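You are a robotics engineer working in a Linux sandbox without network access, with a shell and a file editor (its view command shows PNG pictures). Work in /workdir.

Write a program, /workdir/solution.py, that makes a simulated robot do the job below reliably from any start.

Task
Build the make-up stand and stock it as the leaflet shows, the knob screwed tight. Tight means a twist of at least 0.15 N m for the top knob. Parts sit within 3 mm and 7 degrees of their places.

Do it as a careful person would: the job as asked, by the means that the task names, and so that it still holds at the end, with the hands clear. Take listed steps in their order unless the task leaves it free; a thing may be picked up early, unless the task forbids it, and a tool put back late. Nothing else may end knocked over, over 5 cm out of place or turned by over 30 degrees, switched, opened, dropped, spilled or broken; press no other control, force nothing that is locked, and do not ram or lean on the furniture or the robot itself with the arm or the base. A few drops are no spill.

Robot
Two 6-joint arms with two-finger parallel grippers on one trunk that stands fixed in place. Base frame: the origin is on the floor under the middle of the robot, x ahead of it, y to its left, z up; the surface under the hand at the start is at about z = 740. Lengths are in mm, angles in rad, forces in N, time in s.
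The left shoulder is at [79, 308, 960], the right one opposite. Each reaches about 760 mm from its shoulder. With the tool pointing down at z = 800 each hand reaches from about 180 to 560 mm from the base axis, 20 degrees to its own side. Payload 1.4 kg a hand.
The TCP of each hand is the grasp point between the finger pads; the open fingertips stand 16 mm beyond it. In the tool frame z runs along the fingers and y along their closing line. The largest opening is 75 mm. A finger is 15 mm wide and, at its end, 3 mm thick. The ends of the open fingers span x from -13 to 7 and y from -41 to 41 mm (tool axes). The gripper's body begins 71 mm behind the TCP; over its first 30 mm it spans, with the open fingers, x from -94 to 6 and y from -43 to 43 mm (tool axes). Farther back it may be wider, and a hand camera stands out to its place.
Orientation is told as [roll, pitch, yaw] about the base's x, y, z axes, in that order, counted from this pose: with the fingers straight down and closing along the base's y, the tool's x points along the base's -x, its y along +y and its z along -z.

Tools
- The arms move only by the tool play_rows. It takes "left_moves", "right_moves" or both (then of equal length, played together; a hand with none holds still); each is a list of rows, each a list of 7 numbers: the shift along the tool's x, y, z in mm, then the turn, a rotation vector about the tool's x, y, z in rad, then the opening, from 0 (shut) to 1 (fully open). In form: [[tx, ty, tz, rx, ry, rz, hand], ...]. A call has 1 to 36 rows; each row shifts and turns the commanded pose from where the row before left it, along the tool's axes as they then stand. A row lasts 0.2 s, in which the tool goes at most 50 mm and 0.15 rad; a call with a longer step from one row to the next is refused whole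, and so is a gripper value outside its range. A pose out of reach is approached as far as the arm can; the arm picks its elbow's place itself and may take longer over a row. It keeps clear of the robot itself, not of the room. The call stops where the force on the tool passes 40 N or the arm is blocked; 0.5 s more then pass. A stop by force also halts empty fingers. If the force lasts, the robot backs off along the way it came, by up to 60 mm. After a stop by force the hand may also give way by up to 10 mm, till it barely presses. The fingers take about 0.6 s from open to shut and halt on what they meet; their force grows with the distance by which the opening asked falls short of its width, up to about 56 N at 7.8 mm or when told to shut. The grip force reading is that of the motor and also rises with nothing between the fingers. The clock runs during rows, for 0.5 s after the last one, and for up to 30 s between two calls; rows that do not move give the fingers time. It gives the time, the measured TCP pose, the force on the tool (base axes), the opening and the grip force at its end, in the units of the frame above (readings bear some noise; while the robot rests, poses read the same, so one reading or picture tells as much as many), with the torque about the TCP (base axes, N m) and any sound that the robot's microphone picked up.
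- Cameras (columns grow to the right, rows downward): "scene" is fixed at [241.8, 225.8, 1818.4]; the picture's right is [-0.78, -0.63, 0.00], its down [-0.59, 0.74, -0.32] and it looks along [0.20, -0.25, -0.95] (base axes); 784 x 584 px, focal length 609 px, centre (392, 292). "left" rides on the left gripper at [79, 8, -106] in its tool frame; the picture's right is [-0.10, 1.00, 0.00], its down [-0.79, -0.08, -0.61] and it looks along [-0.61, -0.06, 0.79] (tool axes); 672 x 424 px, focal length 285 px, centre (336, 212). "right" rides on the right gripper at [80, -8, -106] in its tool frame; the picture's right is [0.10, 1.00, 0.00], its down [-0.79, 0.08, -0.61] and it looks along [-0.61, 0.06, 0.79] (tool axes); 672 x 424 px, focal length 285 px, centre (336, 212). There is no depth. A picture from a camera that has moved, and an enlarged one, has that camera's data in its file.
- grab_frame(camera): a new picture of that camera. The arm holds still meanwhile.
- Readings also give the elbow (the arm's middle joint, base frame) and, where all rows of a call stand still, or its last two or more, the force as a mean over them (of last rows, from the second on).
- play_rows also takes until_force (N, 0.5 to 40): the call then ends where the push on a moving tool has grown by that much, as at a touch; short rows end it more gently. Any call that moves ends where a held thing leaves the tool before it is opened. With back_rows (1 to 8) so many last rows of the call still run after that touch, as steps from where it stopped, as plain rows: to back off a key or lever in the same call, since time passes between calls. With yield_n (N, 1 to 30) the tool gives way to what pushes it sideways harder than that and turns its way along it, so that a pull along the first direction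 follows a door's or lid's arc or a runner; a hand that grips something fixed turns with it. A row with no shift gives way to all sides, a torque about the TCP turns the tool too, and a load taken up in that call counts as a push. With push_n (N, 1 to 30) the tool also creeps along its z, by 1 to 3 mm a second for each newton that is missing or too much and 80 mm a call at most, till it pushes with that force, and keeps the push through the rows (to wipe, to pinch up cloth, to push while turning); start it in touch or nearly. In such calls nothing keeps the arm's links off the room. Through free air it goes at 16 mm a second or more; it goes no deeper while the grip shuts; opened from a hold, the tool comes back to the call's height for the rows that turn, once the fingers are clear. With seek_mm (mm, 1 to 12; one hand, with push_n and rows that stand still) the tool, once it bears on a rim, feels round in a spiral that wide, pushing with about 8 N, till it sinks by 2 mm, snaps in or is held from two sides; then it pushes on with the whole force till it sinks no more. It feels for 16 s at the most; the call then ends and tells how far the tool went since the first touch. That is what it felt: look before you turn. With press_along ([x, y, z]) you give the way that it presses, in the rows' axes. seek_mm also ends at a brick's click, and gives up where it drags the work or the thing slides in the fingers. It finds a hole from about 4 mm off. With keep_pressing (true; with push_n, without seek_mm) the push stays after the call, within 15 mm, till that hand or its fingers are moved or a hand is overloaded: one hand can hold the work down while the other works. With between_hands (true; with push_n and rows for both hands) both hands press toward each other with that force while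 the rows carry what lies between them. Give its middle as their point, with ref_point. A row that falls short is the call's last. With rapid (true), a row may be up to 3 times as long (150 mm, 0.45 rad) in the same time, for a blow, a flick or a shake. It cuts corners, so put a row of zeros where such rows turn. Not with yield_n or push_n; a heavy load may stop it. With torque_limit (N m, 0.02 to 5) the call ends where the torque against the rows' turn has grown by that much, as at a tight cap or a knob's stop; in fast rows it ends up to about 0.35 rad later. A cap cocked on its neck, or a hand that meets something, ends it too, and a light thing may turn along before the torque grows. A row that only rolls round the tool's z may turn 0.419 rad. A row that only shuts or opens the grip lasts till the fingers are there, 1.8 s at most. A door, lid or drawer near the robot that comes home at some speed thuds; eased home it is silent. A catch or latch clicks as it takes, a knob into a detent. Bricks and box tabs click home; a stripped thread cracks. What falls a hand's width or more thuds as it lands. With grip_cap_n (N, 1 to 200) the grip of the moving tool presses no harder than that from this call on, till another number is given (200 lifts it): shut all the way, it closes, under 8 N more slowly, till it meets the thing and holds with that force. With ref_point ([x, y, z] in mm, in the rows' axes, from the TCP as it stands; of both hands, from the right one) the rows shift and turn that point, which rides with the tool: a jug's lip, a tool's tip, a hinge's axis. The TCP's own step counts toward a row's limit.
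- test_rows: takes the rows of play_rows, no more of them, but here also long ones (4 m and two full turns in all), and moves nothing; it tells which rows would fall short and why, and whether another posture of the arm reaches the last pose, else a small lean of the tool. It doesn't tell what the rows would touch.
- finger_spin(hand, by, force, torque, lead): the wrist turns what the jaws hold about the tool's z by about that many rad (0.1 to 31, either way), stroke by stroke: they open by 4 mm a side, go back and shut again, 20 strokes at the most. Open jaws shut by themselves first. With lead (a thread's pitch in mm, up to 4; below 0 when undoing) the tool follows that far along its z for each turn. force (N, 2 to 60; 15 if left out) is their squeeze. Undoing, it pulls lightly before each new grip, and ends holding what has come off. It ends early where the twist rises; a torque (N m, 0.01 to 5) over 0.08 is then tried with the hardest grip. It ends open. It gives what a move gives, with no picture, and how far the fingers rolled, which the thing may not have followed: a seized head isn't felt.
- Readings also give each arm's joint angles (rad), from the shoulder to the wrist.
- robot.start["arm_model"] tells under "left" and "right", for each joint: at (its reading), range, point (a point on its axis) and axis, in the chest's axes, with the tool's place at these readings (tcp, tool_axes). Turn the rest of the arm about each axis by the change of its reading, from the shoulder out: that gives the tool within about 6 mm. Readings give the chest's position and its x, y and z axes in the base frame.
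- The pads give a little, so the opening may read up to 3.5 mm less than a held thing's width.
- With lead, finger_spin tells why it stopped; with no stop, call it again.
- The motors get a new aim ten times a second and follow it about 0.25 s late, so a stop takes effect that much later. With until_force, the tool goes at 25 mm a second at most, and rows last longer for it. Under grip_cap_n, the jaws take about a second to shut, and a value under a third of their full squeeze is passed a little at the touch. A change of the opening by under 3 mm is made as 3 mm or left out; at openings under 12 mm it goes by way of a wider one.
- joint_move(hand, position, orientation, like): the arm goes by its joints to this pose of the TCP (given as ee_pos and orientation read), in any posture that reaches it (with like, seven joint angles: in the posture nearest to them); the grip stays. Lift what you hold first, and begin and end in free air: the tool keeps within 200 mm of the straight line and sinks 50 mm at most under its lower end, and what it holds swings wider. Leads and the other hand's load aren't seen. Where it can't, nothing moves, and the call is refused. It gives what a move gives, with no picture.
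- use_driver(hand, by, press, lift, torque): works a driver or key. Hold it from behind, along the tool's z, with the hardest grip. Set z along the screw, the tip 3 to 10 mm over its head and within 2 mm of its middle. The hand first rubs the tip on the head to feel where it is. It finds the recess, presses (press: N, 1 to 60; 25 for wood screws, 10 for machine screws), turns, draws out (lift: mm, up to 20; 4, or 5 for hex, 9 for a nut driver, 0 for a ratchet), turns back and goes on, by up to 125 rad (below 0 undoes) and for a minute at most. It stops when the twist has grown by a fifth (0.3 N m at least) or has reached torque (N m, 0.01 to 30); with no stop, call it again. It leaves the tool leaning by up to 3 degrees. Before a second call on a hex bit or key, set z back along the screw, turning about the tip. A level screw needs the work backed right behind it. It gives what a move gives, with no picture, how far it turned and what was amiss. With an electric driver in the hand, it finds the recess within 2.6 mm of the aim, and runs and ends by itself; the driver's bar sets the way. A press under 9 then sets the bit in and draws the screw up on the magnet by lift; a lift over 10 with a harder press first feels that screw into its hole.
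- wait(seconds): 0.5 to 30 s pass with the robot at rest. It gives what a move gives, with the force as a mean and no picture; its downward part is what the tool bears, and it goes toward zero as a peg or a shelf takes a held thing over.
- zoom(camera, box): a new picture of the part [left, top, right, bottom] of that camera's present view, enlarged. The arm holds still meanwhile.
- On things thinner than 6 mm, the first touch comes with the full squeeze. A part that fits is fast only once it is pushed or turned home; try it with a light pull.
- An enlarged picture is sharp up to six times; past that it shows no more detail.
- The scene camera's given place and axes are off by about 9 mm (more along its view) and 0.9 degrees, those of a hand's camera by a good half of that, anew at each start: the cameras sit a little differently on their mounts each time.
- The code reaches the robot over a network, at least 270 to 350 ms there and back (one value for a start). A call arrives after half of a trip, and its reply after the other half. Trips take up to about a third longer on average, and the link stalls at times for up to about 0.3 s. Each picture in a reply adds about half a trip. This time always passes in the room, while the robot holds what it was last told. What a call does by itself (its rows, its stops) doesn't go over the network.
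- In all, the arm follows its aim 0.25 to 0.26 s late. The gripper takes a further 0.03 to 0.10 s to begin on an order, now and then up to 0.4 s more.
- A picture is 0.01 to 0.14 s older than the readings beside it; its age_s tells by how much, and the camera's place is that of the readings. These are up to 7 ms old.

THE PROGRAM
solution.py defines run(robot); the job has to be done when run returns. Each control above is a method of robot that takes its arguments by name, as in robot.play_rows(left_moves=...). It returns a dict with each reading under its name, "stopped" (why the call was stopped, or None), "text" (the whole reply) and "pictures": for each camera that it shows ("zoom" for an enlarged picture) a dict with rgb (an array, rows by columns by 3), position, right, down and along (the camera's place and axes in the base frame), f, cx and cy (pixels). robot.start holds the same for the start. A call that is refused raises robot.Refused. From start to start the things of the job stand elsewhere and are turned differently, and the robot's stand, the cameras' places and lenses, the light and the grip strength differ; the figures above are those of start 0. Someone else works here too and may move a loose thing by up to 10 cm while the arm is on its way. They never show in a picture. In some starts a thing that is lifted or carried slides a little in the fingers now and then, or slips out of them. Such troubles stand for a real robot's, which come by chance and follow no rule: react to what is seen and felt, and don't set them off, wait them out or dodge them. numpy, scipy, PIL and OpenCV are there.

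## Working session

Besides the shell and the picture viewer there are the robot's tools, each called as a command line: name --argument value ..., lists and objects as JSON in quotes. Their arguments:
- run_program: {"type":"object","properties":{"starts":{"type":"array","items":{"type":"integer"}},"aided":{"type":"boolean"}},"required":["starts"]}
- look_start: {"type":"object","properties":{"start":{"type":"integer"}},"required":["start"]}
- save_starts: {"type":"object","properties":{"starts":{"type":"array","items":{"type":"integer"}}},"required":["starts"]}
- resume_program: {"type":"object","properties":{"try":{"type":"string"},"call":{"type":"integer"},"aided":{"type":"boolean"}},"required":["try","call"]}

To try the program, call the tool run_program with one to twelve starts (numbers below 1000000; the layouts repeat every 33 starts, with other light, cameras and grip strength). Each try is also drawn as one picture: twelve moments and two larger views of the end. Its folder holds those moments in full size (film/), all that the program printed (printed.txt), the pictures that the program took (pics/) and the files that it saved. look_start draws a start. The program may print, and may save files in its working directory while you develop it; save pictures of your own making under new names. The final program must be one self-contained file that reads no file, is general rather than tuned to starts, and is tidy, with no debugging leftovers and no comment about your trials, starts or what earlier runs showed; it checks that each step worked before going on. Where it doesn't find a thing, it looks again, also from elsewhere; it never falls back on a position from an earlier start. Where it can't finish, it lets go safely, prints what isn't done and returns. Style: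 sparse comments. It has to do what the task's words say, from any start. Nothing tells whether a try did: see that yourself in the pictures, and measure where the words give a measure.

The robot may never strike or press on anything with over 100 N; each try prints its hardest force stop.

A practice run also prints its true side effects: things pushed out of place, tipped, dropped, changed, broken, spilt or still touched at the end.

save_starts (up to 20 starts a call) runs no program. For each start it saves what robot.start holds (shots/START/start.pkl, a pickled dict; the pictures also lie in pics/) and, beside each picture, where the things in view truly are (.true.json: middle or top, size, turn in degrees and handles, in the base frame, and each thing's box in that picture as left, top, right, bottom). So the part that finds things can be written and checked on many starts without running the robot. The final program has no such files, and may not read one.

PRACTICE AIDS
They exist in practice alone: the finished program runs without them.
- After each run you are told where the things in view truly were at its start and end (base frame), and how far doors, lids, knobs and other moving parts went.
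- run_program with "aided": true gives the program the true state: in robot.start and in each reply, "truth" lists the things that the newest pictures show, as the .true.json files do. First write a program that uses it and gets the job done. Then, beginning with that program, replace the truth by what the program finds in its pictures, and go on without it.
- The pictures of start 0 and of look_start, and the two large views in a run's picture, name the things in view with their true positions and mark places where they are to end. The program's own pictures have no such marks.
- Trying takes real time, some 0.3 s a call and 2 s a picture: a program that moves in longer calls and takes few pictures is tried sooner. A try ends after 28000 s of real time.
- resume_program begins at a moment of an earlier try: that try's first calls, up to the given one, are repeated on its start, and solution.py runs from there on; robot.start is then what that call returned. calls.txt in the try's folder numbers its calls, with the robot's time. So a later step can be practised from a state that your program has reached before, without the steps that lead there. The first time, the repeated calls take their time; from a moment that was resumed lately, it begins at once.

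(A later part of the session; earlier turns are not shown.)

```bash
cd /workdir && cat src/world.py
```

```text
from shapes import *

STATES = 240
RACKED = np.array([2, 0.4, 0.2, 0.02, 0.002, 0.01])
IN_PLANE = np.array([3, 0, 3, 0, 0.09, 0])
PLAY = np.array([0.12, 0.035, 0.035, 0.035, 0.035, 0.035]) * DEG
WOBBLE = np.array([0.7, 0.7, 0.7, 0.003, 0.003, 0.003])


class Filter:
    """A Kalman filter over the errors of the arms, the cameras and the things."""

    def __init__(self):
        self.P = np.zeros((STATES, STATES))
        self.members, self.used = [], 0

    def claim(self, member, sigma):
        member.filter, member.at = self, slice(self.used, self.used + len(sigma))
        self.members.append(member)
        self.used += len(sigma)
        self.fade(member.at, 0, sigma)

    def fade(self, at, keep, sigma):
        self.P[at] *= keep
        self.P[:, at] *= keep
        self.P[at, at] += np.diag((1 - keep ** 2) * np.square(sigma))

    def spread(self, J):
        return J @ self.P @ J.T

    def learn(self, J, pull, shrink):
        K = self.P @ J.T
        self.P -= K @ shrink @ K.T
        self.P = (self.P + self.P.T) / 2
        for member in self.members:
            member.correct((K @ pull)[member.at])


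class Frame:
    """An uncertain pose in a parent frame, or in the room."""

    def __init__(self, kalman, parent, T, sigma):
        self.parent, self.T = parent, T
        kalman.claim(self, sigma)

    def pose(self):
        return self.parent.pose() @ self.T if self.parent else self.T

    def rates(self):
        J = adjoint(inv(self.T)) @ self.parent.rates() if self.parent else np.zeros((6, STATES))
        J[:, self.at] += np.eye(6)
        return J

    def correct(self, x):
        self.T = nudge(self.T, x)

    def within(self, other):
        """The pose in another frame, and how it depends on the filter's state."""
        if other is None:
            return self.pose(), self.rates()
        T = inv(other.pose()) @ self.pose()
        return T, self.rates() - adjoint(inv(T)) @ other.rates()

    def attach(self, parent):
        F = np.eye(STATES)
        self.T, F[self.at] = self.within(parent)
        self.parent, self.filter.P = parent, self.filter.spread(F)

    def reset(self, parent, T, sigma):
        self.parent, self.T = parent, T
        self.filter.fade(self.at, 0, sigma)

    def loosen(self, sigma, axes=np.eye(4)):
        A = adjoint(axes)
        self.filter.P[self.at, self.at] += A * np.square(sigma) @ A.T

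    def constrain(self, other, T, sigma):
        """Takes it as known that this frame lies at T in the other, in whose axes sigma counts."""
        (now, J), A = self.within(other), adjoint(pose(T[:3, :3].T))
        W = np.linalg.inv(self.filter.spread(J) + A * np.square(sigma) @ A.T)
        self.filter.learn(J, W @ offset(now, T), W)

    def root(self):
        return self.parent.root() if isinstance(self.parent, Thing) else self

    def rides(self, other):
        return self is other or isinstance(self.parent, Frame) and self.parent.rides(other)


class Joints:
    """The end of an arm as it truly stands: the joint readings with their offsets, sag and play."""

    def __init__(self, kalman, hand, q):
        self.hand, self.q, self.x = hand, q, np.zeros(15)
        kalman.claim(self, np.r_[np.array([1.5, 2, 2, 2, 2, 2, 0.6, 0.6, 0.6]) * DEG, PLAY])

    def basis(self, q):
        frames = forward(self.hand, q)
        weight = (frames[4][:3, 3] + frames[6][:3, 3]) / 2
        levers = [(weight - T[:3, 3]) @ frames[0][:3, 0] / 400 for T in frames[1:4]]
        return np.hstack([np.eye(6), np.eye(6)[:, 1:4] * levers, np.eye(6)])

    def true(self, q=None):
        q = self.q if q is None else q
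        return q + self.basis(q) @ self.x

    def pose(self):
        return forward(self.hand, self.true())[-1]

    def rates(self):
        J = np.zeros((6, STATES))
        J[:, self.at] = offset(self.pose(), forward(self.hand, self.true() + 1e-5 * np.eye(6))[-1]).T / 1e-5 @ self.basis(self.q)
        return J

    def correct(self, x):
        self.x = self.x + x


class Hand:
    """What is known of one arm, its fingers and its camera."""

    def __init__(self, kalman, name, start):
        self.name, self.filter, self.read = name, kalman, read_pose(start, name)
        self.gap = start[name + "_finger_gap"]
        self.joints = Joints(kalman, name, solve(name, self.read)[0])
        flange = Frame(kalman, self.joints, pose(), [1.5] * 3 + [0.005] * 3)
        self.tool = Frame(kalman, flange, pose(), WOBBLE)
        view = View(start["pictures"][name])
        self.mount = inv(self.read) @ view.T
        self.eye = Frame(kalman, self.tool, inv(self.find_fingers(view)), [0.3] * 3 + [0.002] * 3)

    def find_fingers(self, view):
        shape, given = finger_outline(self.gap), inv(self.mount)
        shifts = np.mgrid[-12:13:4, -12:13:4, -18:19:3].reshape(3, -1).T
        start = search(view, shape, given @ pose(None, shifts), 4)[0][1]
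        found = fit(view, shape, start, given, np.diag([36, 36, 36, 6e-5, 6e-5, 6e-5]), reaches=(6, 5, 4, 3, 2, 2))
        return found.T if found.quality > 0.6 else given

    def moved_to(self, read):
        way = norm(offset(self.read, read) * (1, 1, 1, 150, 150, 150))
        if way > 0.25:
            self.read, self.joints.q = read, solve(self.name, read)[0]
            keep = np.exp(-way / 2)
            self.joints.x[9:] *= keep
            self.filter.fade(slice(self.joints.at.stop - 6, self.joints.at.stop), keep, PLAY)
            keep = np.exp(-way / 200)
            self.tool.T = nudge(pose(), keep * offset(pose(), self.tool.T))
            self.filter.fade(self.tool.at, keep, WOBBLE)

    def balls(self):
        pts, radii = link_balls(forward(self.name, self.joints.true()))
        grip = gripper_balls(self.gap)
        return np.vstack([pts, apply(self.tool.pose(), grip[:, :3])]), np.r_[radii, grip[:, 3]]


class Thing(Frame):
    def __init__(self, kalman, kind, parent, T, sigma):
        super().__init__(kalman, parent, T, sigma)
        self.kind, self.shape = kind, SHAPES[kind]
        self.seat, self.lost, self.missed, self.sure = None, False, 0, 0.0

    def middle(self):
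        return apply(self.pose(), UP * self.shape.bounds[1] / 2)

    def size(self):
        return np.hypot(self.shape.bounds[0], self.shape.bounds[1] / 2)

    def astray(self):
        """Whether it has come to rest otherwise than upright on the table or in a holder."""
        return not self.parent and (self.kind == "panel" or tilt(self.T) > 0.1 or self.T[2, 3] > TABLE + 4)

    def footprint(self):
        return self.middle()[:2], self.size() if self.astray() else self.shape.bounds[0]


COUNTS = {"leaflet": 1, "large tier": 1, "rack": 1, "small tier": 1, "base": 1, "lipstick": 4, "varnish": 4, "jar": 4, "knob": 1,
          "panel": 4}
TURNS = {"leaflet": np.arange(-24, 25, 4) * DEG, "rack": np.arange(0, 180, 9) * DEG}
# The colour that gives a fallen thing away, and how high up on it the middle of that colour lies.
STAINS = {"jar": ("pink", 12), "varnish": ("red", 17), "lipstick": ("navy", 36), "knob": ("gold", 17), "panel": ("green", 38),
          "large tier": (None, 10), "small tier": (None, 10)}


@lru_cache
def attitudes(kind):
    """The turns, some 15 degrees apart, in which a thing may come to rest."""
    steepest = 45 if "tier" in kind else 90 if kind == "panel" else 180
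    return np.array([rz(yaw) @ ry(slope) @ rz(spin) for slope in np.arange(0, steepest + 1, 15) * DEG
                     for yaw in np.linspace(0, 2 * np.pi, max(round(24 * np.sin(slope)), 1), endpoint=False)
                     for spin in np.arange(12 if kind == "panel" else 1) * 15 * DEG])


class World:
    """Finds the things in pictures and keeps track of them."""

    def __init__(self, robot):
        self.robot, self.filter, self.things = robot, Filter(), []
        self.hands = {name: Hand(self.filter, name, robot.start) for name in SIDE}
        self.eyes = {name: hand.eye for name, hand in self.hands.items()}
        self.eyes["scene"] = Frame(self.filter, None, View(robot.start["pictures"]["scene"]).T, [6, 6, 10] + [0.012] * 3)
        self.lenses = {name: View(robot.start["pictures"][name]) for name in self.eyes}

    def all(self, kind):
        return [t for t in self.things if t.kind == kind]

    def one(self, kind):
        return self.all(kind)[0]

    def note(self, reply):
        for name, hand in self.hands.items():
            hand.moved_to(read_pose(reply, name))
            hand.gap = reply[name + "_finger_gap"]

    def picture(self, camera, around=None):
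        """Takes a picture; around gives points that an enlarged one has to hold."""
        lens = self.lenses[camera]
        if around is None:
            return self.view(camera, self.robot.grab_frame(camera=camera)["pictures"][camera])
        uv = np.clip(lens.project(apply(inv(self.eyes[camera].pose()), around)), 0, (lens.w, lens.h))
        full = np.array([lens.w, lens.h]) / 2
        half = full * np.clip((np.ptp(uv, axis=0) / 2 / full).max(), 0.17, 1)
        if half[0] > 0.9 * full[0]:
            return self.picture(camera)
        centre = np.clip((uv.min(0) + uv.max(0)) / 2, half, 2 * full - half)
        box = [int(v) for v in (*(centre - half), *(centre + half))]
        return self.view(camera, self.robot.zoom(camera=camera, box=box)["pictures"]["zoom"])

    def view(self, camera, pic):
        view = View(pic, self.lenses[camera].white)
        view.eye = self.eyes[camera]
        if view.f > 1.2 * self.lenses[camera].f:
            view.grey = self.lenses[camera].grey
        if camera in self.hands:
            hand = self.hands[camera]
            hand.moved_to(view.T @ inv(hand.mount))
            for hull in finger_hulls(hand.gap):
                view.cover(apply(inv(hand.eye.T), hull), 0.8)
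        for name, hand in self.hands.items():
            if name != camera:
                pts, radii = hand.balls()
                view.blot(apply(inv(view.eye.pose()), pts), radii + 8)
        return view

    def figure(self, thing, view):
        """The shape by which a thing is known in a picture, and the things that make it up."""
        if thing.kind != "rack":
            return thing.shape, [thing]
        eye = inv(thing.pose()) @ view.eye.pose()[:, 3]
        return rack(self.racked(), tuple(x for x in (-1, 1) if x * eye[0] < 25)), [t for t in self.things if t.rides(thing)]

    def racked(self):
        """The slots of the rack that hold a panel."""
        return tuple(sorted(round(t.T[1, 3] / 38 + 1.5) for t in self.all("panel") if t.parent in self.all("rack")))

    def screens(self, camera, T, size, skip):
        """What may hide a thing at T (camera axes)."""
        V, found = inv(camera), []
        for t in self.things:
            p, q = apply(V, t.middle()), T[:3, 3]
            along = np.clip(p @ q / (q @ q), 0, 1)
            if t not in skip and not t.lost and norm(p - along * q) < t.size() + 2 * size * along:
                found.append((t.shape, V @ t.pose(), 0.0 if t.shape.bounds[0] > 50 else 1.0))
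        return found

    def measure(self, view, thing, least=0.5):
        """Refines a thing's pose from a picture: True if it is there, False if not, None if the picture can't tell."""
        (shape, parts), (T, J), thing.sure = self.figure(thing, view), thing.within(view.eye), 0.0
        middle, eye = apply(T, UP * shape.bounds[1] / 2), inv(T)[:3, 3]
        if middle[2] < 30 or "tier" in thing.kind and eye[2] < 15:
            return None
        screens = self.screens(view.eye.pose(), T, thing.size(), parts)
        way, dot = middle @ T[:3, :3] / norm(middle), middle[2] / view.f
        floor = np.zeros((6, 6))
        floor[:3, :3] = np.eye(3) * (0.15 + 0.3 * dot) ** 2 + np.outer(way, way) * (0.003 * norm(middle)) ** 2
        floor[3:, 3:] = np.eye(3) * ((0.15 + 0.2 * dot) / thing.size()) ** 2
        if thing.kind == "base":
            floor[5, 5] = min(0.03 + 0.25 * dot ** 2, 0.6) ** 2  # the post's turn shows only faintly
        A = adjoint(pose(None, UP * shape.bounds[1] / 2))
        S = self.filter.spread(J) + A @ floor @ A.T
        if not shape.rough and np.trace(S[:3, :3]) - way @ S[:3, :3] @ way > 250:
            return None
        if thing.kind == "panel" and abs(eye[1]) < 22 and abs(eye[0]) > 60 and abs(eye[2] - 38) > 45 and norm(middle) < 230:
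            corner, screens = np.sign(eye[::2] - (0, 38)), [(other, U, 1.5) for other, U, _ in screens]
            shape, (found, S) = edge_on(*corner), self.register_edge_on(view, thing, corner, T, S, screens)
        else:
            found = register(view, shape, T, S, screens)
        self.trace(view, thing, shape, T, S, found, screens)
        E, real = shape.outline(eye)
        share = found.count / max((~shape.hides(E[real, :3], eye, -shape.soft)).sum(), 1)
        x = offset(T, found.T)
        if found.count < 15 or share < 0.25 and found.count < 60 and (found.count < 25 or found.quality < 0.8 or norm(x[:3]) > 3.5):
            return None
        thing.sure = found.quality * (shape is thing.shape)
        if found.quality < least or surprise(x, S) > 30 or colour(view, shape, found.T, screens) < 0.3:
            thing.sure = min(thing.sure, 0.6)
            return False if share > 0.6 or found.count > 120 else None
        self.filter.learn(J, np.linalg.solve(S, x), np.linalg.solve(np.eye(6) + found.info @ S, found.info))
        return True

    def register_edge_on(self, view, thing, corner, T, S, screens):
        """A panel's top shows between the fingers. It easily slips in its plane, so a wider fit is tried as well."""
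        shape, top = edge_on(*corner), pose(None, (38 + 25 * corner[1]) * UP)
        if thing.parent is view.eye.parent:
            view = view.bared(apply(T @ top, CUBE * (44, 1.6, 0) + 13 * corner[1] * UP))
        wide = S + adjoint(top) * IN_PLANE ** 2 @ adjoint(top).T
        ends = fit(view, edge_on(*corner, True), T, T, wide, screens, (11 * view.f / norm(T @ top[:, 3]), 12, 6))
        found, other = register(view, shape, T, S, screens), fit(view, shape, ends.T, T, wide, screens)
        if (other.quality - 0.5) * other.count < (found.quality - 0.5) * found.count + 6:
            return found, S
        thing.loosen(IN_PLANE, top)
        return other, wide

    def trace(self, *args):
        pass

    def look(self, view, things=None):
        """Measures things in a picture, the large ones first; gives those that were seen."""
        results = {}
        for t in sorted(things or self.things, key=lambda t: (COUNTS.get(t.kind) != 1, -t.shape.bounds[0])):
            if not t.root().lost and t.kind != "leaflet":
                results[t] = self.follow_tier(view, t) if t.parent and "tier" in t.kind else self.measure(view, t)
        verdicts = [results[t] for t in self.tiers_on() if results.get(t) is not None]
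        if verdicts:
            results[self.one("base")] = any(verdicts)
        for t in [t for t, there in results.items() if there is False]:
            if t.parent and "tier" not in t.kind:
                results[t] = self.measure(view, t) or t.seat is None and self.refind(view, t)
            elif not t.parent and any(results.values()):
                results[t] = self.relocate(view, t)
        for t, there in results.items():
            t.missed = 0 if there else t.missed + (there is False)
        return [t for t, there in results.items() if there]

    def tiers_on(self):
        return [t for kind in ("large tier", "small tier") for t in self.all(kind) if t.seat]

    def follow_tier(self, view, tier):
        """A tier has so many edges that a wrong pose fits it fairly, so a clearly better one is sought first."""
        there = self.measure(view, tier, 0.62)
        if there is False:
            there = self.refind(view, tier, max(tier.sure + 0.15, 0.6))
        return there or self.measure(view, tier)

    def refind(self, view, thing, least=0.5):
        """Looks more widely for a thing that is held or belongs to another."""
        known = self.filter.P
        for scale in (1, 3):
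            self.filter.P = known.copy()
            if not isinstance(thing.parent, Thing):
                thing.loosen(scale * np.array([3, 1, 3, 0.03, 0.12, 0.03]), inv(thing.T))
            elif thing.seat:
                thing.root().loosen((12 * scale, 12 * scale, 0, 0, 0, 0.3))
            else:
                thing.loosen(scale * np.array([2, 2, 3, 0.07, 0.07, 0.03]))
            if self.measure(view, thing, least):
                return True
        self.filter.P = known
        return False

    def relocate(self, view, thing):
        patches = [(view, thing.pose()[:2, 3] - 130, thing.pose()[:2, 3] + 130)]
        if thing.kind == "base" and self.tiers_on():
            return self.find_stand(patches)
        found = [] if thing.astray() else self.candidates(patches, thing.kind, thing)
        return bool(found) and self.settle(view, thing, found[0][2])

    def find_stand(self, patches):
        """Once it carries a tier, the stand is known by that."""
        base, tier = self.one("base"), self.tiers_on()[-1]
        known = self.filter.P, base.T
        found = [(score, view, T) for view, low, high in patches
                 for score, T in scan(view, tier.shape.rough, view.eye.pose(), low, high, TABLE + tier.T[2, 3])[:3]]
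        for _, view, T in sorted(found, key=lambda f: -f[0])[:4]:
            self.filter.P = known[0].copy()
            base.reset(None, pose(rz(heading(known[1])), (*T[:2, 3], TABLE)), (5, 5, 0.3, 0.002, 0.002, 0.25))
            if self.measure(view, tier, 0.6):
                for t in self.things:
                    t.missed *= not t.rides(base)
                base.lost = False
                return True
        self.filter.P, base.T = known
        return False

    def turn_post(self, angle):
        """Takes the post to be turned by this much more than was thought."""
        base = self.one("base")
        base.T = base.T @ pose(rz(angle))
        for tier in self.tiers_on():
            tier.T = pose(rz(-angle)) @ tier.T

    def settle(self, view, thing, T, doubt=0.1):
        """Starts afresh with a thing that is seen at T (camera axes), its distance unsure by the share doubt."""
        thing.reset(view.eye, T, np.array([40, 40, 40, 1, 1, 5 if thing.kind == "base" else 1]) * doubt)
        way = T[:3, 3] @ T[:3, :3] * doubt
        self.filter.P[thing.at, thing.at][:3, :3] += np.outer(way, way)
        thing.attach(None)
        thing.lost = False
        if apply(thing.T, thing.shape.points)[:, 2].min() < TABLE + 5 or doubt > 0.05:
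            self.ground(thing)
        return self.measure(view, thing)

    def ground(self, thing):
        """A thing rests on the table; if it nearly stands or lies square on it, it quite does."""
        for _ in range(3):
            R = thing.T[:3, :3]
            k = np.abs(R[2]).argmax()
            up = R @ (R[2] * (np.eye(3)[k] if thing.shape.period or k == 2 else (1, 1, 0)))
            square = norm(up) > np.cos(8 * DEG) or thing.kind not in STAINS
            R = expm(np.cross(up / norm(up), UP) * square) @ R
            height = 0 if square and R[2, 2] > 0.9 else -(thing.shape.points @ R[2]).min()
            sigma = (1e4, 1e4, 0.2, 0.002, 0.002, 1e2) if square else (1e4, 1e4, 2, 1e2, 1e2, 1e2)
            thing.constrain(None, pose(R, (*thing.T[:2, 3], TABLE + height)), sigma)

    def candidates(self, patches, kind, skip=None):
        """Where pictures, each of a rectangle of the table, show a thing of this kind that is not yet known; best first."""
        shape, parts = self.figure(skip, patches[0][0]) if skip else (rack((0, 1, 2, 3)) if kind == "rack" else SHAPES[kind], [])
        found = []
        taken = [t.footprint() for t in self.things
                 if t is not skip and not t.lost and t.parent is None and t.kind not in ("leaflet", "rack")]
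        for view, low, high in patches:
            camera, tried = view.eye.pose(), []
            for score, T in scan(view, shape.rough or shape, camera, low, high, TABLE, TURNS.get(kind, (0.0,))):
                if score < 0.2 or len(tried) > 3 + 2 * COUNTS[kind]:
                    break
                if all(norm(T[:2, 3] - p) > r for p, r in tried + taken):
                    tried.append((T[:2, 3], 14))
                    T = inv(camera) @ T
                    screens = self.screens(camera, T, shape.bounds[0], parts)
                    sigma = np.array([3, 3, 3, 0.015, 0.015, 0.33 if shape.period == QUARTER else 0.06])
                    f = register(view, shape, T, np.diag(sigma ** 2), screens)
                    quality, tint = f.quality * f.count / (f.count + 12), colour(view, shape, f.T, screens)
                    self.trace(view, kind, quality, tint, score, f.T)
                    if (quality > 0.44 and tint > 0.55) if COUNTS[kind] > 1 else (quality > 0.6 and tint > 0.45):
                        found.append((quality + score, view, f.T))
        best = []
        for score, view, T in sorted(found, key=lambda f: -f[0]):
            eye, place = view.eye.pose()[:3, 3], apply(view.eye.pose(), T[:3, 3])
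            place = (eye + (place - eye) * (TABLE - eye[2]) / (place[2] - eye[2]))[:2]
            if all(norm(place - p) > r + 0.6 * min(shape.bounds[0], 40) for p, r in taken):
                best.append((score, view, T))
                taken.append((place, shape.bounds[0]))
        return best

    def clues(self, view, thing, near):
        """Places on the table, nearest first, toward which a picture shows a lost thing's colour."""
        camera, tint, places = view.eye.pose(), STAINS[thing.kind][0], []
        if not tint:
            return [near]
        alike = (thing.kind, "leaflet") + ("rack", "base") * (tint == "gold")
        known = [apply(inv(camera) @ t.pose(), t.shape.points) for t in self.things if t.kind in alike and not t.lost]
        for middle, area in view.stains(tint, known):
            ray = camera[:3, :3] @ view.ray(middle)
            far = (camera[2, 3] - near[2]) / max(-ray[2], 0.01)
            place = camera[:3, 3] + far * ray
            if 200 < place[0] < 850 and abs(place[1]) < 650 and 100 < area * (far / view.f) ** 2 < 8 * thing.size() ** 2:
                places.append(place)
        return sorted(places, key=lambda p: norm(p - near))

    def guesses(self, view, thing, place):
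        """Poses in which a thing seen toward a place may lie, on the table or on something else."""
        camera, shape, R = view.eye.pose(), thing.shape, attitudes(thing.kind)
        (tint, height), eye = STAINS[thing.kind], camera[:3, 3]
        ray, under = (place - eye) / (eye[2] - place[2]), (shape.points @ R[:, 2].T).min(0) - height * R[:, 2, 2]
        tops = [(t, apply(t.pose(), t.shape.skin)[:, 2].max()) for t in self.things if not t.lost and 45 < t.size() < 100]
        levels = {round((z - TABLE) / 24) * 24 for t, z in tops
                  if z < eye[2] - 80 and norm((eye + ray * (eye[2] - z) - t.middle())[:2]) < t.size() + thing.size() / 2}
        reach, square, found = (0.45 * thing.size() if tint else 70) * view.f / (eye[2] - TABLE), np.abs(R[:, 2]).max(1) > 0.99, []
        for level in levels | {0}:
            poses = inv(camera) @ pose(R, eye + np.outer(eye[2] - TABLE - level + under, ray)) @ pose(None, -height * UP)
            for some in (poses[square], poses[~square]):
                found += search(view, shape.rough or shape, some, reach, (), max(2.0, reach / 11), 70)[:6]
        return [camera @ T for _, T in sorted(found, key=lambda f: -f[0])[:14]]

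    def agreement(self, thing, T, sights):
        """Fits a guess to several pictures in turn, each with its camera; gives a score and the pose."""
        shape, total = thing.shape, 0.0
        A = adjoint(pose(None, UP * shape.bounds[1] / 2))
        S = A * np.square([5, 5, 5, 0.1, 0.1, 0.33 if shape.period == QUARTER else 0.1]) @ A.T
        for view, camera in sights:
            U, S = inv(camera) @ T, S + A * np.square([0.8, 0.8, 0.8, 0.008, 0.008, 0.008]) @ A.T
            screens = self.screens(camera, U, thing.size(), [thing])
            f = register(view, shape, U, S, screens)
            total += f.quality * f.count / (f.count + 12) + 0.3 * (colour(view, shape, f.T, screens) - 1)
            total -= 0.005 * surprise(offset(U, f.T), S)
            T, S = camera @ f.T, np.linalg.inv(np.linalg.inv(S) + f.info)
        pts = apply(T, shape.points)
        low = pts[:, 2].min() - TABLE
        beside = min(t.shape.distance(apply(inv(t.pose()), pts)).min() for t in self.things if not t.lost)
        unsupported = max(abs(min(low, beside)) - 3, 0) / 80 + 0.08 * (beside > 6 and np.abs(T[2, :3]).max() < 0.97)
        return total / len(sights) - unsupported, T

    def lose(self, thing):
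        thing.attach(None)
        thing.seat, thing.lost, thing.missed = None, True, 0

    def missing(self):
        return [kind for kind, count in COUNTS.items() if sum(not t.lost for t in self.all(kind)) < count]

    def discover(self, patches, kinds=COUNTS):
        """Searches pictures for whatever is missing and stands on the table."""
        for kind in (k for k in self.missing() if k in kinds and k != "panel"):
            if kind == "base" and self.tiers_on():
                self.find_stand(patches)
                continue
            for _, view, T in self.candidates(patches, kind):
                if kind not in self.missing():
                    break
                lost = [t for t in self.all(kind) if t.lost]
                thing = lost[0] if lost else Thing(self.filter, kind, None, T, np.zeros(6))
                if not lost:
                    self.things.append(thing)
                    if kind == "rack":
                        self.things += [Thing(self.filter, "panel", thing, slot, RACKED) for slot in RACK_SLOTS]
                self.settle(view, thing, T)

    def watch_table(self):
        """Checks with the fixed camera that the loose things are still where they were."""
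        loose = [t for t in self.things if t.parent is None and not t.lost and t.kind != "leaflet"]
        self.look(self.picture("scene", np.vstack([t.middle() + CUBE * (t.size() + 30) for t in loose])), loose + self.tiers_on())

    def scan_table(self):
        """Goes over the table with the fixed camera, strip by strip."""
        if "leaflet" in self.missing():
            self.discover([(self.picture("scene"), (540, -350), (850, 350))], ["leaflet"])
        patches = []
        for y in (-450, -150, 150, 450):
            view = self.picture("scene", (530, y, TABLE + 40) + CUBE * (290, 200, 40))
            self.look(view)
            patches.append((view, (210, y - 170), (830, y + 170)))
        for thing in self.things:
            if thing.missed > 1 and thing.parent is None:
                self.lose(thing)
        self.discover(patches)
```

```bash
cd /workdir && cat runs/048_start307/printed.txt | tail -60
```

```text
    job.build()
    ~~~~~~~~~^^
  File "solution.py", line 2635, in build
    self.recover()
    ~~~~~~~~~~~~^^
  File "solution.py", line 2576, in recover
    self.free_hands()
    ~~~~~~~~~~~~~~~^^
  File "solution.py", line 2564, in free_hands
    self.set_down(arm)
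    ~~~~~~~~~~~~~^^^^^
  File "solution.py", line 2553, in set_down
    self.put(arm, thing, stop)
    ~~~~~~~~^^^^^^^^^^^^^^^^^^
  File "solution.py", line 2445, in put
    self.confirm(thing, seat)
    ~~~~~~~~~~~~^^^^^^^^^^^^^
  File "solution.py", line 2457, in confirm
    self.world.look(view, [t for t in self.world.things if t.rides(thing.root())])
    ~~~~~~~~~~~~~~~^^^^^^^^^^^^^^^^^^^^^^^^^^^^^^^^^^^^^^^^^^^^^^^^^^^^^^^^^^^^^^^
  File "solution.py", line 1122, in look
    results[t] = self.follow_tier(view, t) if t.parent and "tier" in t.kind else self.measure(view, t)
                                                                                 ~~~~~~~~~~~~^^^^^^^^^
  File "solution.py", line 1072, in measure
    (shape, parts), (T, J), thing.sure = self.figure(thing, view), thing.within(view.eye), 0.0
                                         ~~~~~~~~~~~^^^^^^^^^^^^^
  File "solution.py", line 1054, in figure
    return rack(self.racked(), tuple(x for x in (-1, 1) if x * eye[0] < 25)), [t for t in self.things if t.rides(thing)]
           ~~~~^^^^^^^^^^^^^^^^^^^^^^^^^^^^^^^^^^^^^^^^^^^^^^^^^^^^^^^^^^^^^
  File "solution.py", line 731, in rack
    s.block(RACK_SLOTS[k][:3, 3] + 38 * UP, (34.55, 2.4, 38), 1, foot=False)
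            ~~~~~~~~~~^^^
IndexError: list index out of range

During handling of the above exception, another exception occurred:

Traceback (most recent call last):
  File "solution.py", line 2656, in run
    job.free_hands()
    ~~~~~~~~~~~~~~^^
  File "solution.py", line 2572, in free_hands
    self.world.look(self.world.picture(arm.name))
    ~~~~~~~~~~~~~~~^^^^^^^^^^^^^^^^^^^^^^^^^^^^^^
  File "solution.py", line 1122, in look
    results[t] = self.follow_tier(view, t) if t.parent and "tier" in t.kind else self.measure(view, t)
                                                                                 ~~~~~~~~~~~~^^^^^^^^^
  File "solution.py", line 1072, in measure
    (shape, parts), (T, J), thing.sure = self.figure(thing, view), thing.within(view.eye), 0.0
                                         ~~~~~~~~~~~^^^^^^^^^^^^^
  File "solution.py", line 1054, in figure
    return rack(self.racked(), tuple(x for x in (-1, 1) if x * eye[0] < 25)), [t for t in self.things if t.rides(thing)]
           ~~~~^^^^^^^^^^^^^^^^^^^^^^^^^^^^^^^^^^^^^^^^^^^^^^^^^^^^^^^^^^^^^
  File "solution.py", line 731, in rack
    s.block(RACK_SLOTS[k][:3, 3] + 38 * UP, (34.55, 2.4, 38), 1, foot=False)
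            ~~~~~~~~~~^^^
IndexError: list index out of range
```

```bash
cd /workdir && cat src/job.py | head -400
```

```text
from collections import Counter
from itertools import islice

from arm import *

ORDER = ["large tier", "panel", "jar", "small tier", "knob", "varnish", "lipstick"]
TOLERANCE = {"jar": 1.5, "varnish": 1.4, "lipstick": 1.0, "knob": 1.1, "panel": 1.3}
NUDGED = np.array([0.6, 0.6, 0, 0, 0, 0.006])
SLIP = np.array([0.8, 0.2, 0.8, 0.008, 0.03, 0.008])
KNOB_GAP = 52


class DeadEnd(Trouble):
    pass


class Fitting:
    """Brings a held thing down into a seat, and watches both with the hand's camera."""

    def __init__(self, job, arm, thing, seat, rest):
        self.job, self.world, self.arm, self.thing, self.seat, self.rest = job, job.world, arm, thing, seat, rest
        self.bias = TIPPED if seat.tipped else pose()

    def aim(self, height, x=0.0, y=0.0, turn=0.0):
        return self.seat.pose() @ pose(rz(turn), (x, y, height)) @ self.bias @ self.rest @ inv(self.thing.T)

    def miss(self):
        return offset(self.seat.pose(), self.thing.pose() @ inv(self.bias @ self.rest))

    def height(self, x=0.0):
        miss = self.miss()
        return miss[2] - x * miss[4]

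    def off_line(self):
        """Sideways miss, tilt and, where it matters, the turn, in mm."""
        x, shape = self.miss(), self.thing.shape
        return max(norm(x[:2]), abs(x[5]) * 35 if shape.period else 0, norm(x[3:5]) * 25)

    def look(self, whole=False):
        thing, parent = self.thing, self.seat.parent
        if not self.job.holds(self.arm):
            raise Trouble("it slipped out")
        around = np.vstack([apply(thing.pose(), thing.shape.skin * 1.15), apply(self.seat.pose(), CUBE * (40, 40, 12))])
        view = self.world.picture(self.arm.name, None if whole else around)
        if parent and parent.kind == "rack":
            parent.loosen(4 * NUDGED)
        near = [t for t in self.world.things if parent and t.rides(parent.root()) and t.shape.bounds[0] > 60]
        seen = self.world.look(view, None if whole else [thing] + near)
        self.job.say("look", thing in seen, any(t in seen for t in near), self.miss()[:3], np.degrees(self.miss()[3:]))
        if parent and parent.shape.rough and parent.missed > 2:
            raise Trouble("the stand is not where it was")

    def look_again(self):
        """After a touch both may have moved a little."""
        self.thing.loosen(SLIP, inv(self.thing.T))
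        if self.seat.parent:
            self.seat.parent.root().loosen(NUDGED)
        self.look()

    def line_up(self, top):
        """The joints stick, so each correction is made by coming down anew."""
        for k, more in enumerate((0, 0, 0, 0.1, 0.2, 0.4, 0.7, 1.2)):
            tolerance = more + (TOLERANCE.get(self.thing.kind, 0.8) if self.seat.parent else 4)
            self.arm.trim(1.0 if k < 2 else 0.55)
            self.arm.slide(self.aim(top + 14), self.aim(top + 5), pace=5, still=2)
            if self.off_line() < tolerance + 0.7 or k == 1:
                self.look()
                if self.off_line() < tolerance and self.height() > top + 1:
                    return

    def sink(self, height, lag, free, *shift, corner=0.0):
        """Goes down till the thing, or a corner of it, is below a height; False if it is held up."""
        for extra in (1, 3.5, 6.5) if self.thing.kind == "panel" else (3, 6.5):
            self.arm.slide(self.aim(height - lag - extra, *shift), pace=3, still=1)
            self.look_again()
            if self.height(corner) < height:
                return True
            if self.arm.push > free + 4:
                break
        return False

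    def stir(self, height):
        """Feels about for the opening in widening circles."""
        a = np.linspace(0, 5 * np.pi, 26)
        turn = 3 * DEG * np.sin(1.7 * a) * bool(self.thing.shape.period)
        self.arm.slide(*(self.aim(height, r * np.cos(b), r * np.sin(b), t) for r, b, t in zip(1.5 + a / 5, a, turn)),
                       self.aim(height), pace=14)

    def wedge(self, lag, free):
        """A tipped panel has its outer corner in. Pushed against the rim, its inner one clears the hub."""
        shift = np.zeros(2)
        for turn in np.array([0, 0, 1, -1]) * DEG:
            shift += np.clip(4.5 - self.miss()[0], 1, 4.5), -0.5 * self.miss()[1]
            self.arm.sidestep(self.aim(9.7, *shift, turn), lag)
            self.job.say("wedge", shift, self.miss()[:3])
            if self.sink(5.3, lag, free, *shift, turn, corner=-34.5):
                return True
            if self.height() > self.seat.mouth - 3 or self.miss()[0] > 6 or shift[0] > 10:
                break
        return False

    def enter(self, top):
        """A panel that is held up is tried a little to either side, a tier a little turned; other things feel about."""
        panel, bias, turned = self.thing.kind == "panel", self.bias, 0
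        for attempt, side in enumerate((0, 0, 1, -1, 2, -2)):
            self.bias = pose(None, (0, 1.2 * side * panel, 0)) @ bias
            if "tier" in self.thing.kind and top < self.seat.mouth:
                self.world.turn_post((side - turned) * 7 * DEG)
                turned = side
            self.line_up(top)
            lag, free, past = np.clip(self.height() - top - 5, -3, 3), self.arm.push, max(top - 5, 2)
            inside = self.sink(past, lag, free)
            if not inside and not panel and (attempt or self.thing.shape.period):
                self.job.say("blocked")
                self.stir(top - 4 - lag)
                self.look_again()
                inside = self.height() < past + 2.5 and self.sink(past, lag, free)
            self.bias = bias
            if inside and (not self.seat.tipped or self.wedge(lag, free)):
                return
            self.job.say("again")
            self.arm.slide(self.aim(top + 14), self.aim(top + 7), pace=5, still=1)
        self.world.turn_post(-turned * 7 * DEG)
        raise Trouble("it does not go in")

    def thread(self):
        """Sets the knob on its stud and turns it till the thread has it."""
        for attempt in range(4):
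            self.line_up(self.seat.mouth)
            low = 6 - np.clip(self.height() - self.seat.mouth - 5, -3, 3)
            self.arm.slide(self.aim(low + 1), pace=3, still=1)
            if attempt:
                self.stir(low + 1)
            self.arm.slide(*(self.aim(low, turn=a) for a in FIRST_TURN), pace=14, still=1)
            self.look_again()
            if self.height() < 9.7:
                return
            self.job.say("blocked")
            self.arm.slide(*(self.aim(low + 3, turn=a) for a in FIRST_TURN[::-1]), self.aim(low + 3), pace=14)
            self.arm.slide(self.aim(self.seat.mouth + 14), self.aim(self.seat.mouth + 7), pace=5, still=1)
        raise Trouble("it does not go on")

    def lower(self):
        """A tier held by its rim jams when it tips toward the hand, so it is tipped slightly away."""
        free, step, jams = self.arm.push, 10, 0
        reach = (self.rest @ inv(self.thing.T))[:3, 3] * (1, 1, 0)
        self.bias = pose(expm(np.cross(reach, UP) / 86 * 0.8 * DEG * (norm(reach) > 60)))
        while self.height() > 13:
            height = max(self.height() - step, 7)
            self.arm.slide(self.aim(height), pace=3)
            step = 16
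            if self.height() > 50 or self.arm.push > free + 3:
                self.look_again()
            if self.height() > min(height + 6, height + step - 2) or self.arm.push > free + 6:
                step, jams = 8, jams + 1
                self.job.say("jam")
                if jams > 5:
                    raise Trouble("it sticks")
                for _ in range(2):
                    self.arm.slide(self.aim(self.height() + 3), pace=3, still=1)
                    self.look_again()
        self.bias = pose()
        for height in (-1.5, -4):
            if self.height() > 1 and self.arm.push < free + 5:
                self.arm.slide(self.aim(height), pace=3, still=1)
        if self.height() > 3:
            self.look_again()
        if self.height() > 6:
            raise Trouble("it does not go down")


class Screwing:
    """Turns the knob in strokes. It is tight when it drags the whole stand round, which takes about 0.3 N m."""

    def __init__(self, job):
        self.job, self.world = job, job.world
        self.knob, self.tier, self.base = (job.world.one(kind) for kind in ("knob", "small tier", "base"))
        choices = [(job.plan.sweep(self.knob, name, grasp), name, grasp) for name in SIDE for grasp in GRASPS["knob"]]
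        self.angles, name, self.grasp = max(choices, key=lambda c: min(len(c[0]), 37) + 4 * c[2].merit - 99 * (len(c[0]) < 8))
        if len(self.angles) < 8:
            raise Trouble("no hand can turn the knob")
        self.arm, self.pace = job.arms[name], 42 + 6 * max(self.grasp.merit, -3)

    def height(self):
        return self.knob.within(self.base)[0][2, 3] - 120

    def aim(self, angle, down=0.0):
        return pose(rz(angle), apply(self.base.pose(), (120 + self.height() - down) * UP)) @ self.grasp.T

    def look(self, turn):
        """Gives the angle by which the stand has gone round clockwise."""
        before = heading(self.base.pose())
        self.base.loosen((1.5, 1.5, 0, 0, 0, turn))
        self.knob.loosen((0.1, 0.1, 0.6, 0, 0, 0))
        view = self.world.picture(self.arm.name, apply(self.tier.pose(), CUBE * (70, 70, 30) + 30 * UP))
        self.world.look(view, [self.tier, self.knob])
        self.job.say("knob h %.2f" % self.height(), self.base.pose()[:2, 3], "%.1f" % np.degrees(heading(self.base.pose())), "twist", self.arm.twist)
        return wrap(before - heading(self.base.pose()), QUARTER)

    def stroke(self):
        """Near the end it goes in short parts. True if the stand came along."""
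        arm, angles, dragged = self.arm, self.angles, 0.0
        arm.trim(0.4)
        arm.slide(self.aim(angles[0]), still=1)
        arm.grip(0)
        if not 24 < arm.hand.gap < 32:
            raise Trouble("the grip on the knob is amiss")
        if self.height() > 2.6:
            arm.slide(*(self.aim(a, 1) for a in angles[::2]), pace=self.pace)
            return False
        for part in np.array_split(angles, len(angles) // 5):
            arm.slide(*(self.aim(a, 1.5) for a in part), pace=self.pace)
            if arm.twist > 0.17 or dragged > 4 * DEG:
                dragged += self.look(0.2)
            if dragged > 14 * DEG or arm.twist > 0.65 and self.height() < 1.6:
                return True
        return False

    def run(self):
        arm, job, heights = self.arm, self.job, []
        job.go(arm, backed(self.aim(self.angles[0]), SHORT_BACK), KNOB_GAP)
        self.world.look(self.world.picture(arm.name))
        arm.trim()
        arm.slide(self.aim(self.angles[0]), pace=8, still=2)
        self.look(0.01)
        while len(heights) < 16 or self.height() < heights[-16] - 0.8:
            job.mark()
            heights.append(self.height())
            if self.knob.missed > 1:
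                self.world.lose(self.knob)
                raise Trouble("the knob is gone")
            tight = self.stroke()
            arm.grip(KNOB_GAP)
            if not tight:
                arm.slide(*(self.aim(a) for a in self.angles[::-2]), pace=self.pace + 5, still=2)
                tight = abs(self.look(0.25)) > 20 * DEG
            if tight:
                arm.withdraw(backed(arm.pose(), SHORT_BACK), 9)
                arm.synced = False
                self.look(0.05)
                if self.height() < 3:
                    return
                break
        raise Trouble("the knob does not go down")


class Job:
    def __init__(self, robot):
        self.world = World(robot)
        self.plan = Planner(self.world)
        self.arms = {name: Arm(self.world, name) for name in SIDE}
        self.rests = {name: self.resting_places(name) for name in SIDE}
        self.busy, self.seats, self.examined, self.tight = set(SIDE), {}, [], False

    def say(self, *words):
        pass

    def mark(self):
        pass

    def resting_places(self, name):
        """Poses beside the table, first those that hide least of it from the fixed camera."""
        eye, s = self.world.eyes["scene"].pose()[:3, 3], SIDE[name]
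        rays = np.mgrid[300:760:50, -500:501:50, 770:771].reshape(3, -1).T - eye
        rays /= norm(rays)[:, None]

        def hidden(T):
            pts, radii = link_balls(forward(name, solve(name, T)[0]))
            along = rays @ (pts - eye).T
            return (((pts - eye) ** 2).sum(1) - along ** 2 < (radii + 10) ** 2).any(1).sum()

        return sorted((pose(tool_axes(s * a, 0), shoulder(name) + rz(s * a) @ (r, 0, 30))
                       for r in (230, 280) for a in np.array([45, 65, 85, 105]) * DEG if r * np.sin(a) < 265), key=hidden)

    def held(self, arm):
        return [t for t in self.world.things if t.rides(arm.hand.tool)]

    def holds(self, arm):
        return bool(self.held(arm)) and arm.hand.gap > max(arm.grasp.width - 12, 1.5)

    def load(self, arm):
        return np.vstack([np.zeros((0, 3))] + [apply(t.within(arm.hand.tool)[0], t.shape.skin) for t in self.held(arm)])

    def go(self, arm, T, gap=None, short=False):
        """Takes the hand through free air to T, with the other one out of the way."""
        for name in self.busy - {arm.name}:
            self.park(self.arms[name])
        self.busy.add(arm.name)
        arm.sync()
        arm.lead = np.zeros(6)
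        self.fly(arm, T, gap, short)

    def fly(self, arm, T, gap=None, short=False):
        """With short, it stops before the way gets narrow."""
        held, load = self.held(arm), self.load(arm)
        widest = round(max(arm.hand.gap, gap or 0))
        goal, margin = solve(arm.name, T)
        way = self.plan.route(arm.name, solve(arm.name, arm.pose())[0], goal, widest, held, load) if margin > -0.06 else None
        if way is None:
            raise Trouble("no free way")
        clear = self.plan.room(arm.name, way, widest, held, load)
        end = max(np.flatnonzero(clear > 14), default=0) + 1 if short else len(way)
        arm.gap = arm.gap if gap is None else float(np.clip(gap, 0, 75))
        if end > 1:
            arm.follow(way[:end], clear[:end])

    def park(self, arm):
        if arm.name in self.busy:
            arm.sync()
            self.fly(arm, self.rests[arm.name][0])
            self.busy.discard(arm.name)

    def overlook(self, name, point, height, gap=12, side=0.0):
        """Brings the hand's camera this high above a point, to look at it from behind or from a side; False if it can't."""
        arm, out = self.arms[name], rz(side) @ (point - shoulder(name)) * (1, 1, 0)
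        for lean in np.array([15, 28, 40, 50]) * DEG:
            T = pose(tool_axes(np.arctan2(out[1], out[0]), lean))
            eye = point + height * (UP - np.tan(lean + 0.38) * out / norm(out))
            T[:3, 3] = eye - (T @ arm.hand.eye.T)[:3, 3]
            q, margin = solve(name, T)
            if margin > 0.1 and self.plan.room(name, q[None], gap)[0] > 35:
                with suppress(Trouble):
                    self.go(arm, T, gap)
                    return True
        return False

    def circle(self, point, sides):
        """Brings a hand's camera to up to three sides of a point in turn, and yields the hand's name."""
        hands = sorted(SIDE, key=lambda name: (name not in self.busy, -SIDE[name] * point[1]))
        return islice((name for name in hands for side in sides
                       if any(self.overlook(name, point, height, 75, side) for height in (190, 250))), 3)

    def inspect(self, name, point, height):
        """Looks at a part of the table for whatever is missing."""
        world = self.world
        if not self.overlook(name, np.asarray(point, float), height):
            return False
        view = world.picture(name)
        world.look(view)
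        dropped = [t for t in world.things if t.lost and t.kind in STAINS]
        upright = [kind for kind in COUNTS if "tier" in kind or all(t.kind != kind for t in dropped)]
        world.discover([(view, (210, -620), (830, 620))], upright)
        for thing, places in [(t, world.clues(view, t, np.r_[t.middle()[:2], TABLE + 15])) for t in dropped if t.lost]:
            for place in places[:2]:
                if thing.lost and all(norm(place - p) > 40 for kind, p in self.examined if kind == thing.kind):
                    self.examined.append((thing.kind, place))
                    self.examine(thing, place)
        return True

    def visit(self, point):
        any(self.inspect("left" if point[1] > 0 else "right", point, height) for height in (280, 200))

    def examine(self, thing, place):
        """Looks closely from several sides to tell how a lost thing lies."""
        world, sights, best, place = self.world, [], [], np.array(place)
        for name in self.circle(place, (0, 0.8, -0.8)):
            world.look(world.picture(name))
            view = world.picture(name, place + CUBE * (thing.size() + 12))
            for spot in world.clues(view, thing, place)[:1]:
                sights.insert(0, (view, view.eye.pose()))
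                poses = [T for _, T in best[:5]] + world.guesses(view, thing, spot)
                best = sorted((world.agreement(thing, T, sights) for T in poses), key=lambda b: -b[0])
                self.say("examine", *("%.2f/%.0f" % (s, np.degrees(tilt(T))) for s, T in best[:8]))
            if not best or best[0][0] < 0.2:
                return
            place[:] = apply(best[0][1], STAINS[thing.kind][1] * UP)
        if best and best[0][0] > 0.42:
            world.settle(view, thing, inv(view.eye.pose()) @ best[0][1], 0.03)
            self.say("found", thing.kind, thing.middle(), np.degrees(tilt(thing.pose())))
            any(self.claim(thing, seat) for seat in self.free_seats(thing.kind) + self.plan.stops(thing) if seat.parent)

    def claim(self, thing, seat):
        """Notes it if a thing sits in this seat."""
        up = np.clip(offset(seat.pose(), thing.pose())[2], 0, 8) if thing.kind == "knob" else 0
        goals = raised(seat.T, up) @ turns(thing.shape)
        x = offset(seat.parent.pose() @ goals, thing.pose())
        k = norm(x[:, 3:]).argmin()
        placed = norm(x[k, :2]) < (8 if "tier" in thing.kind else 4) and abs(x[k, 2]) < 2.5
        if not (placed and norm(x[k, 3:5]) < 0.1 and abs(x[k, 5]) < 0.15):
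            return False
        thing.attach(seat.parent)
        thing.constrain(seat.parent, goals[k], (0.5, 0.5, 0.4 + up / 2, 0.01, 0.01, 0.03 if thing.shape.period else 8))
        thing.seat = seat if seat in self.seats[thing.kind] else None
        return True

    def glance(self, arm, thing):
        around = apply(thing.pose(), thing.shape.skin * 1.2) + np.resize(CUBE, (100, 3)) * 12
        return self.world.look(self.world.picture(arm.name, around), [thing])

    def scan(self):
        for arm in self.arms.values():
            self.park(arm)
        self.world.scan_table()

    def search(self, everywhere=True):
        """Looks for what is missing with the hands' cameras: where it was last, then all over the table."""
        places, self.examined = [(*t.middle()[:2], TABLE) for t in self.world.things if t.lost], []
        for point in places + [(x, y, TABLE) for y in (380, 100, -100, -380) for x in (420, 600) if everywhere]:
            if set(self.world.missing()) - {"leaflet"}:
                self.visit(point)
```

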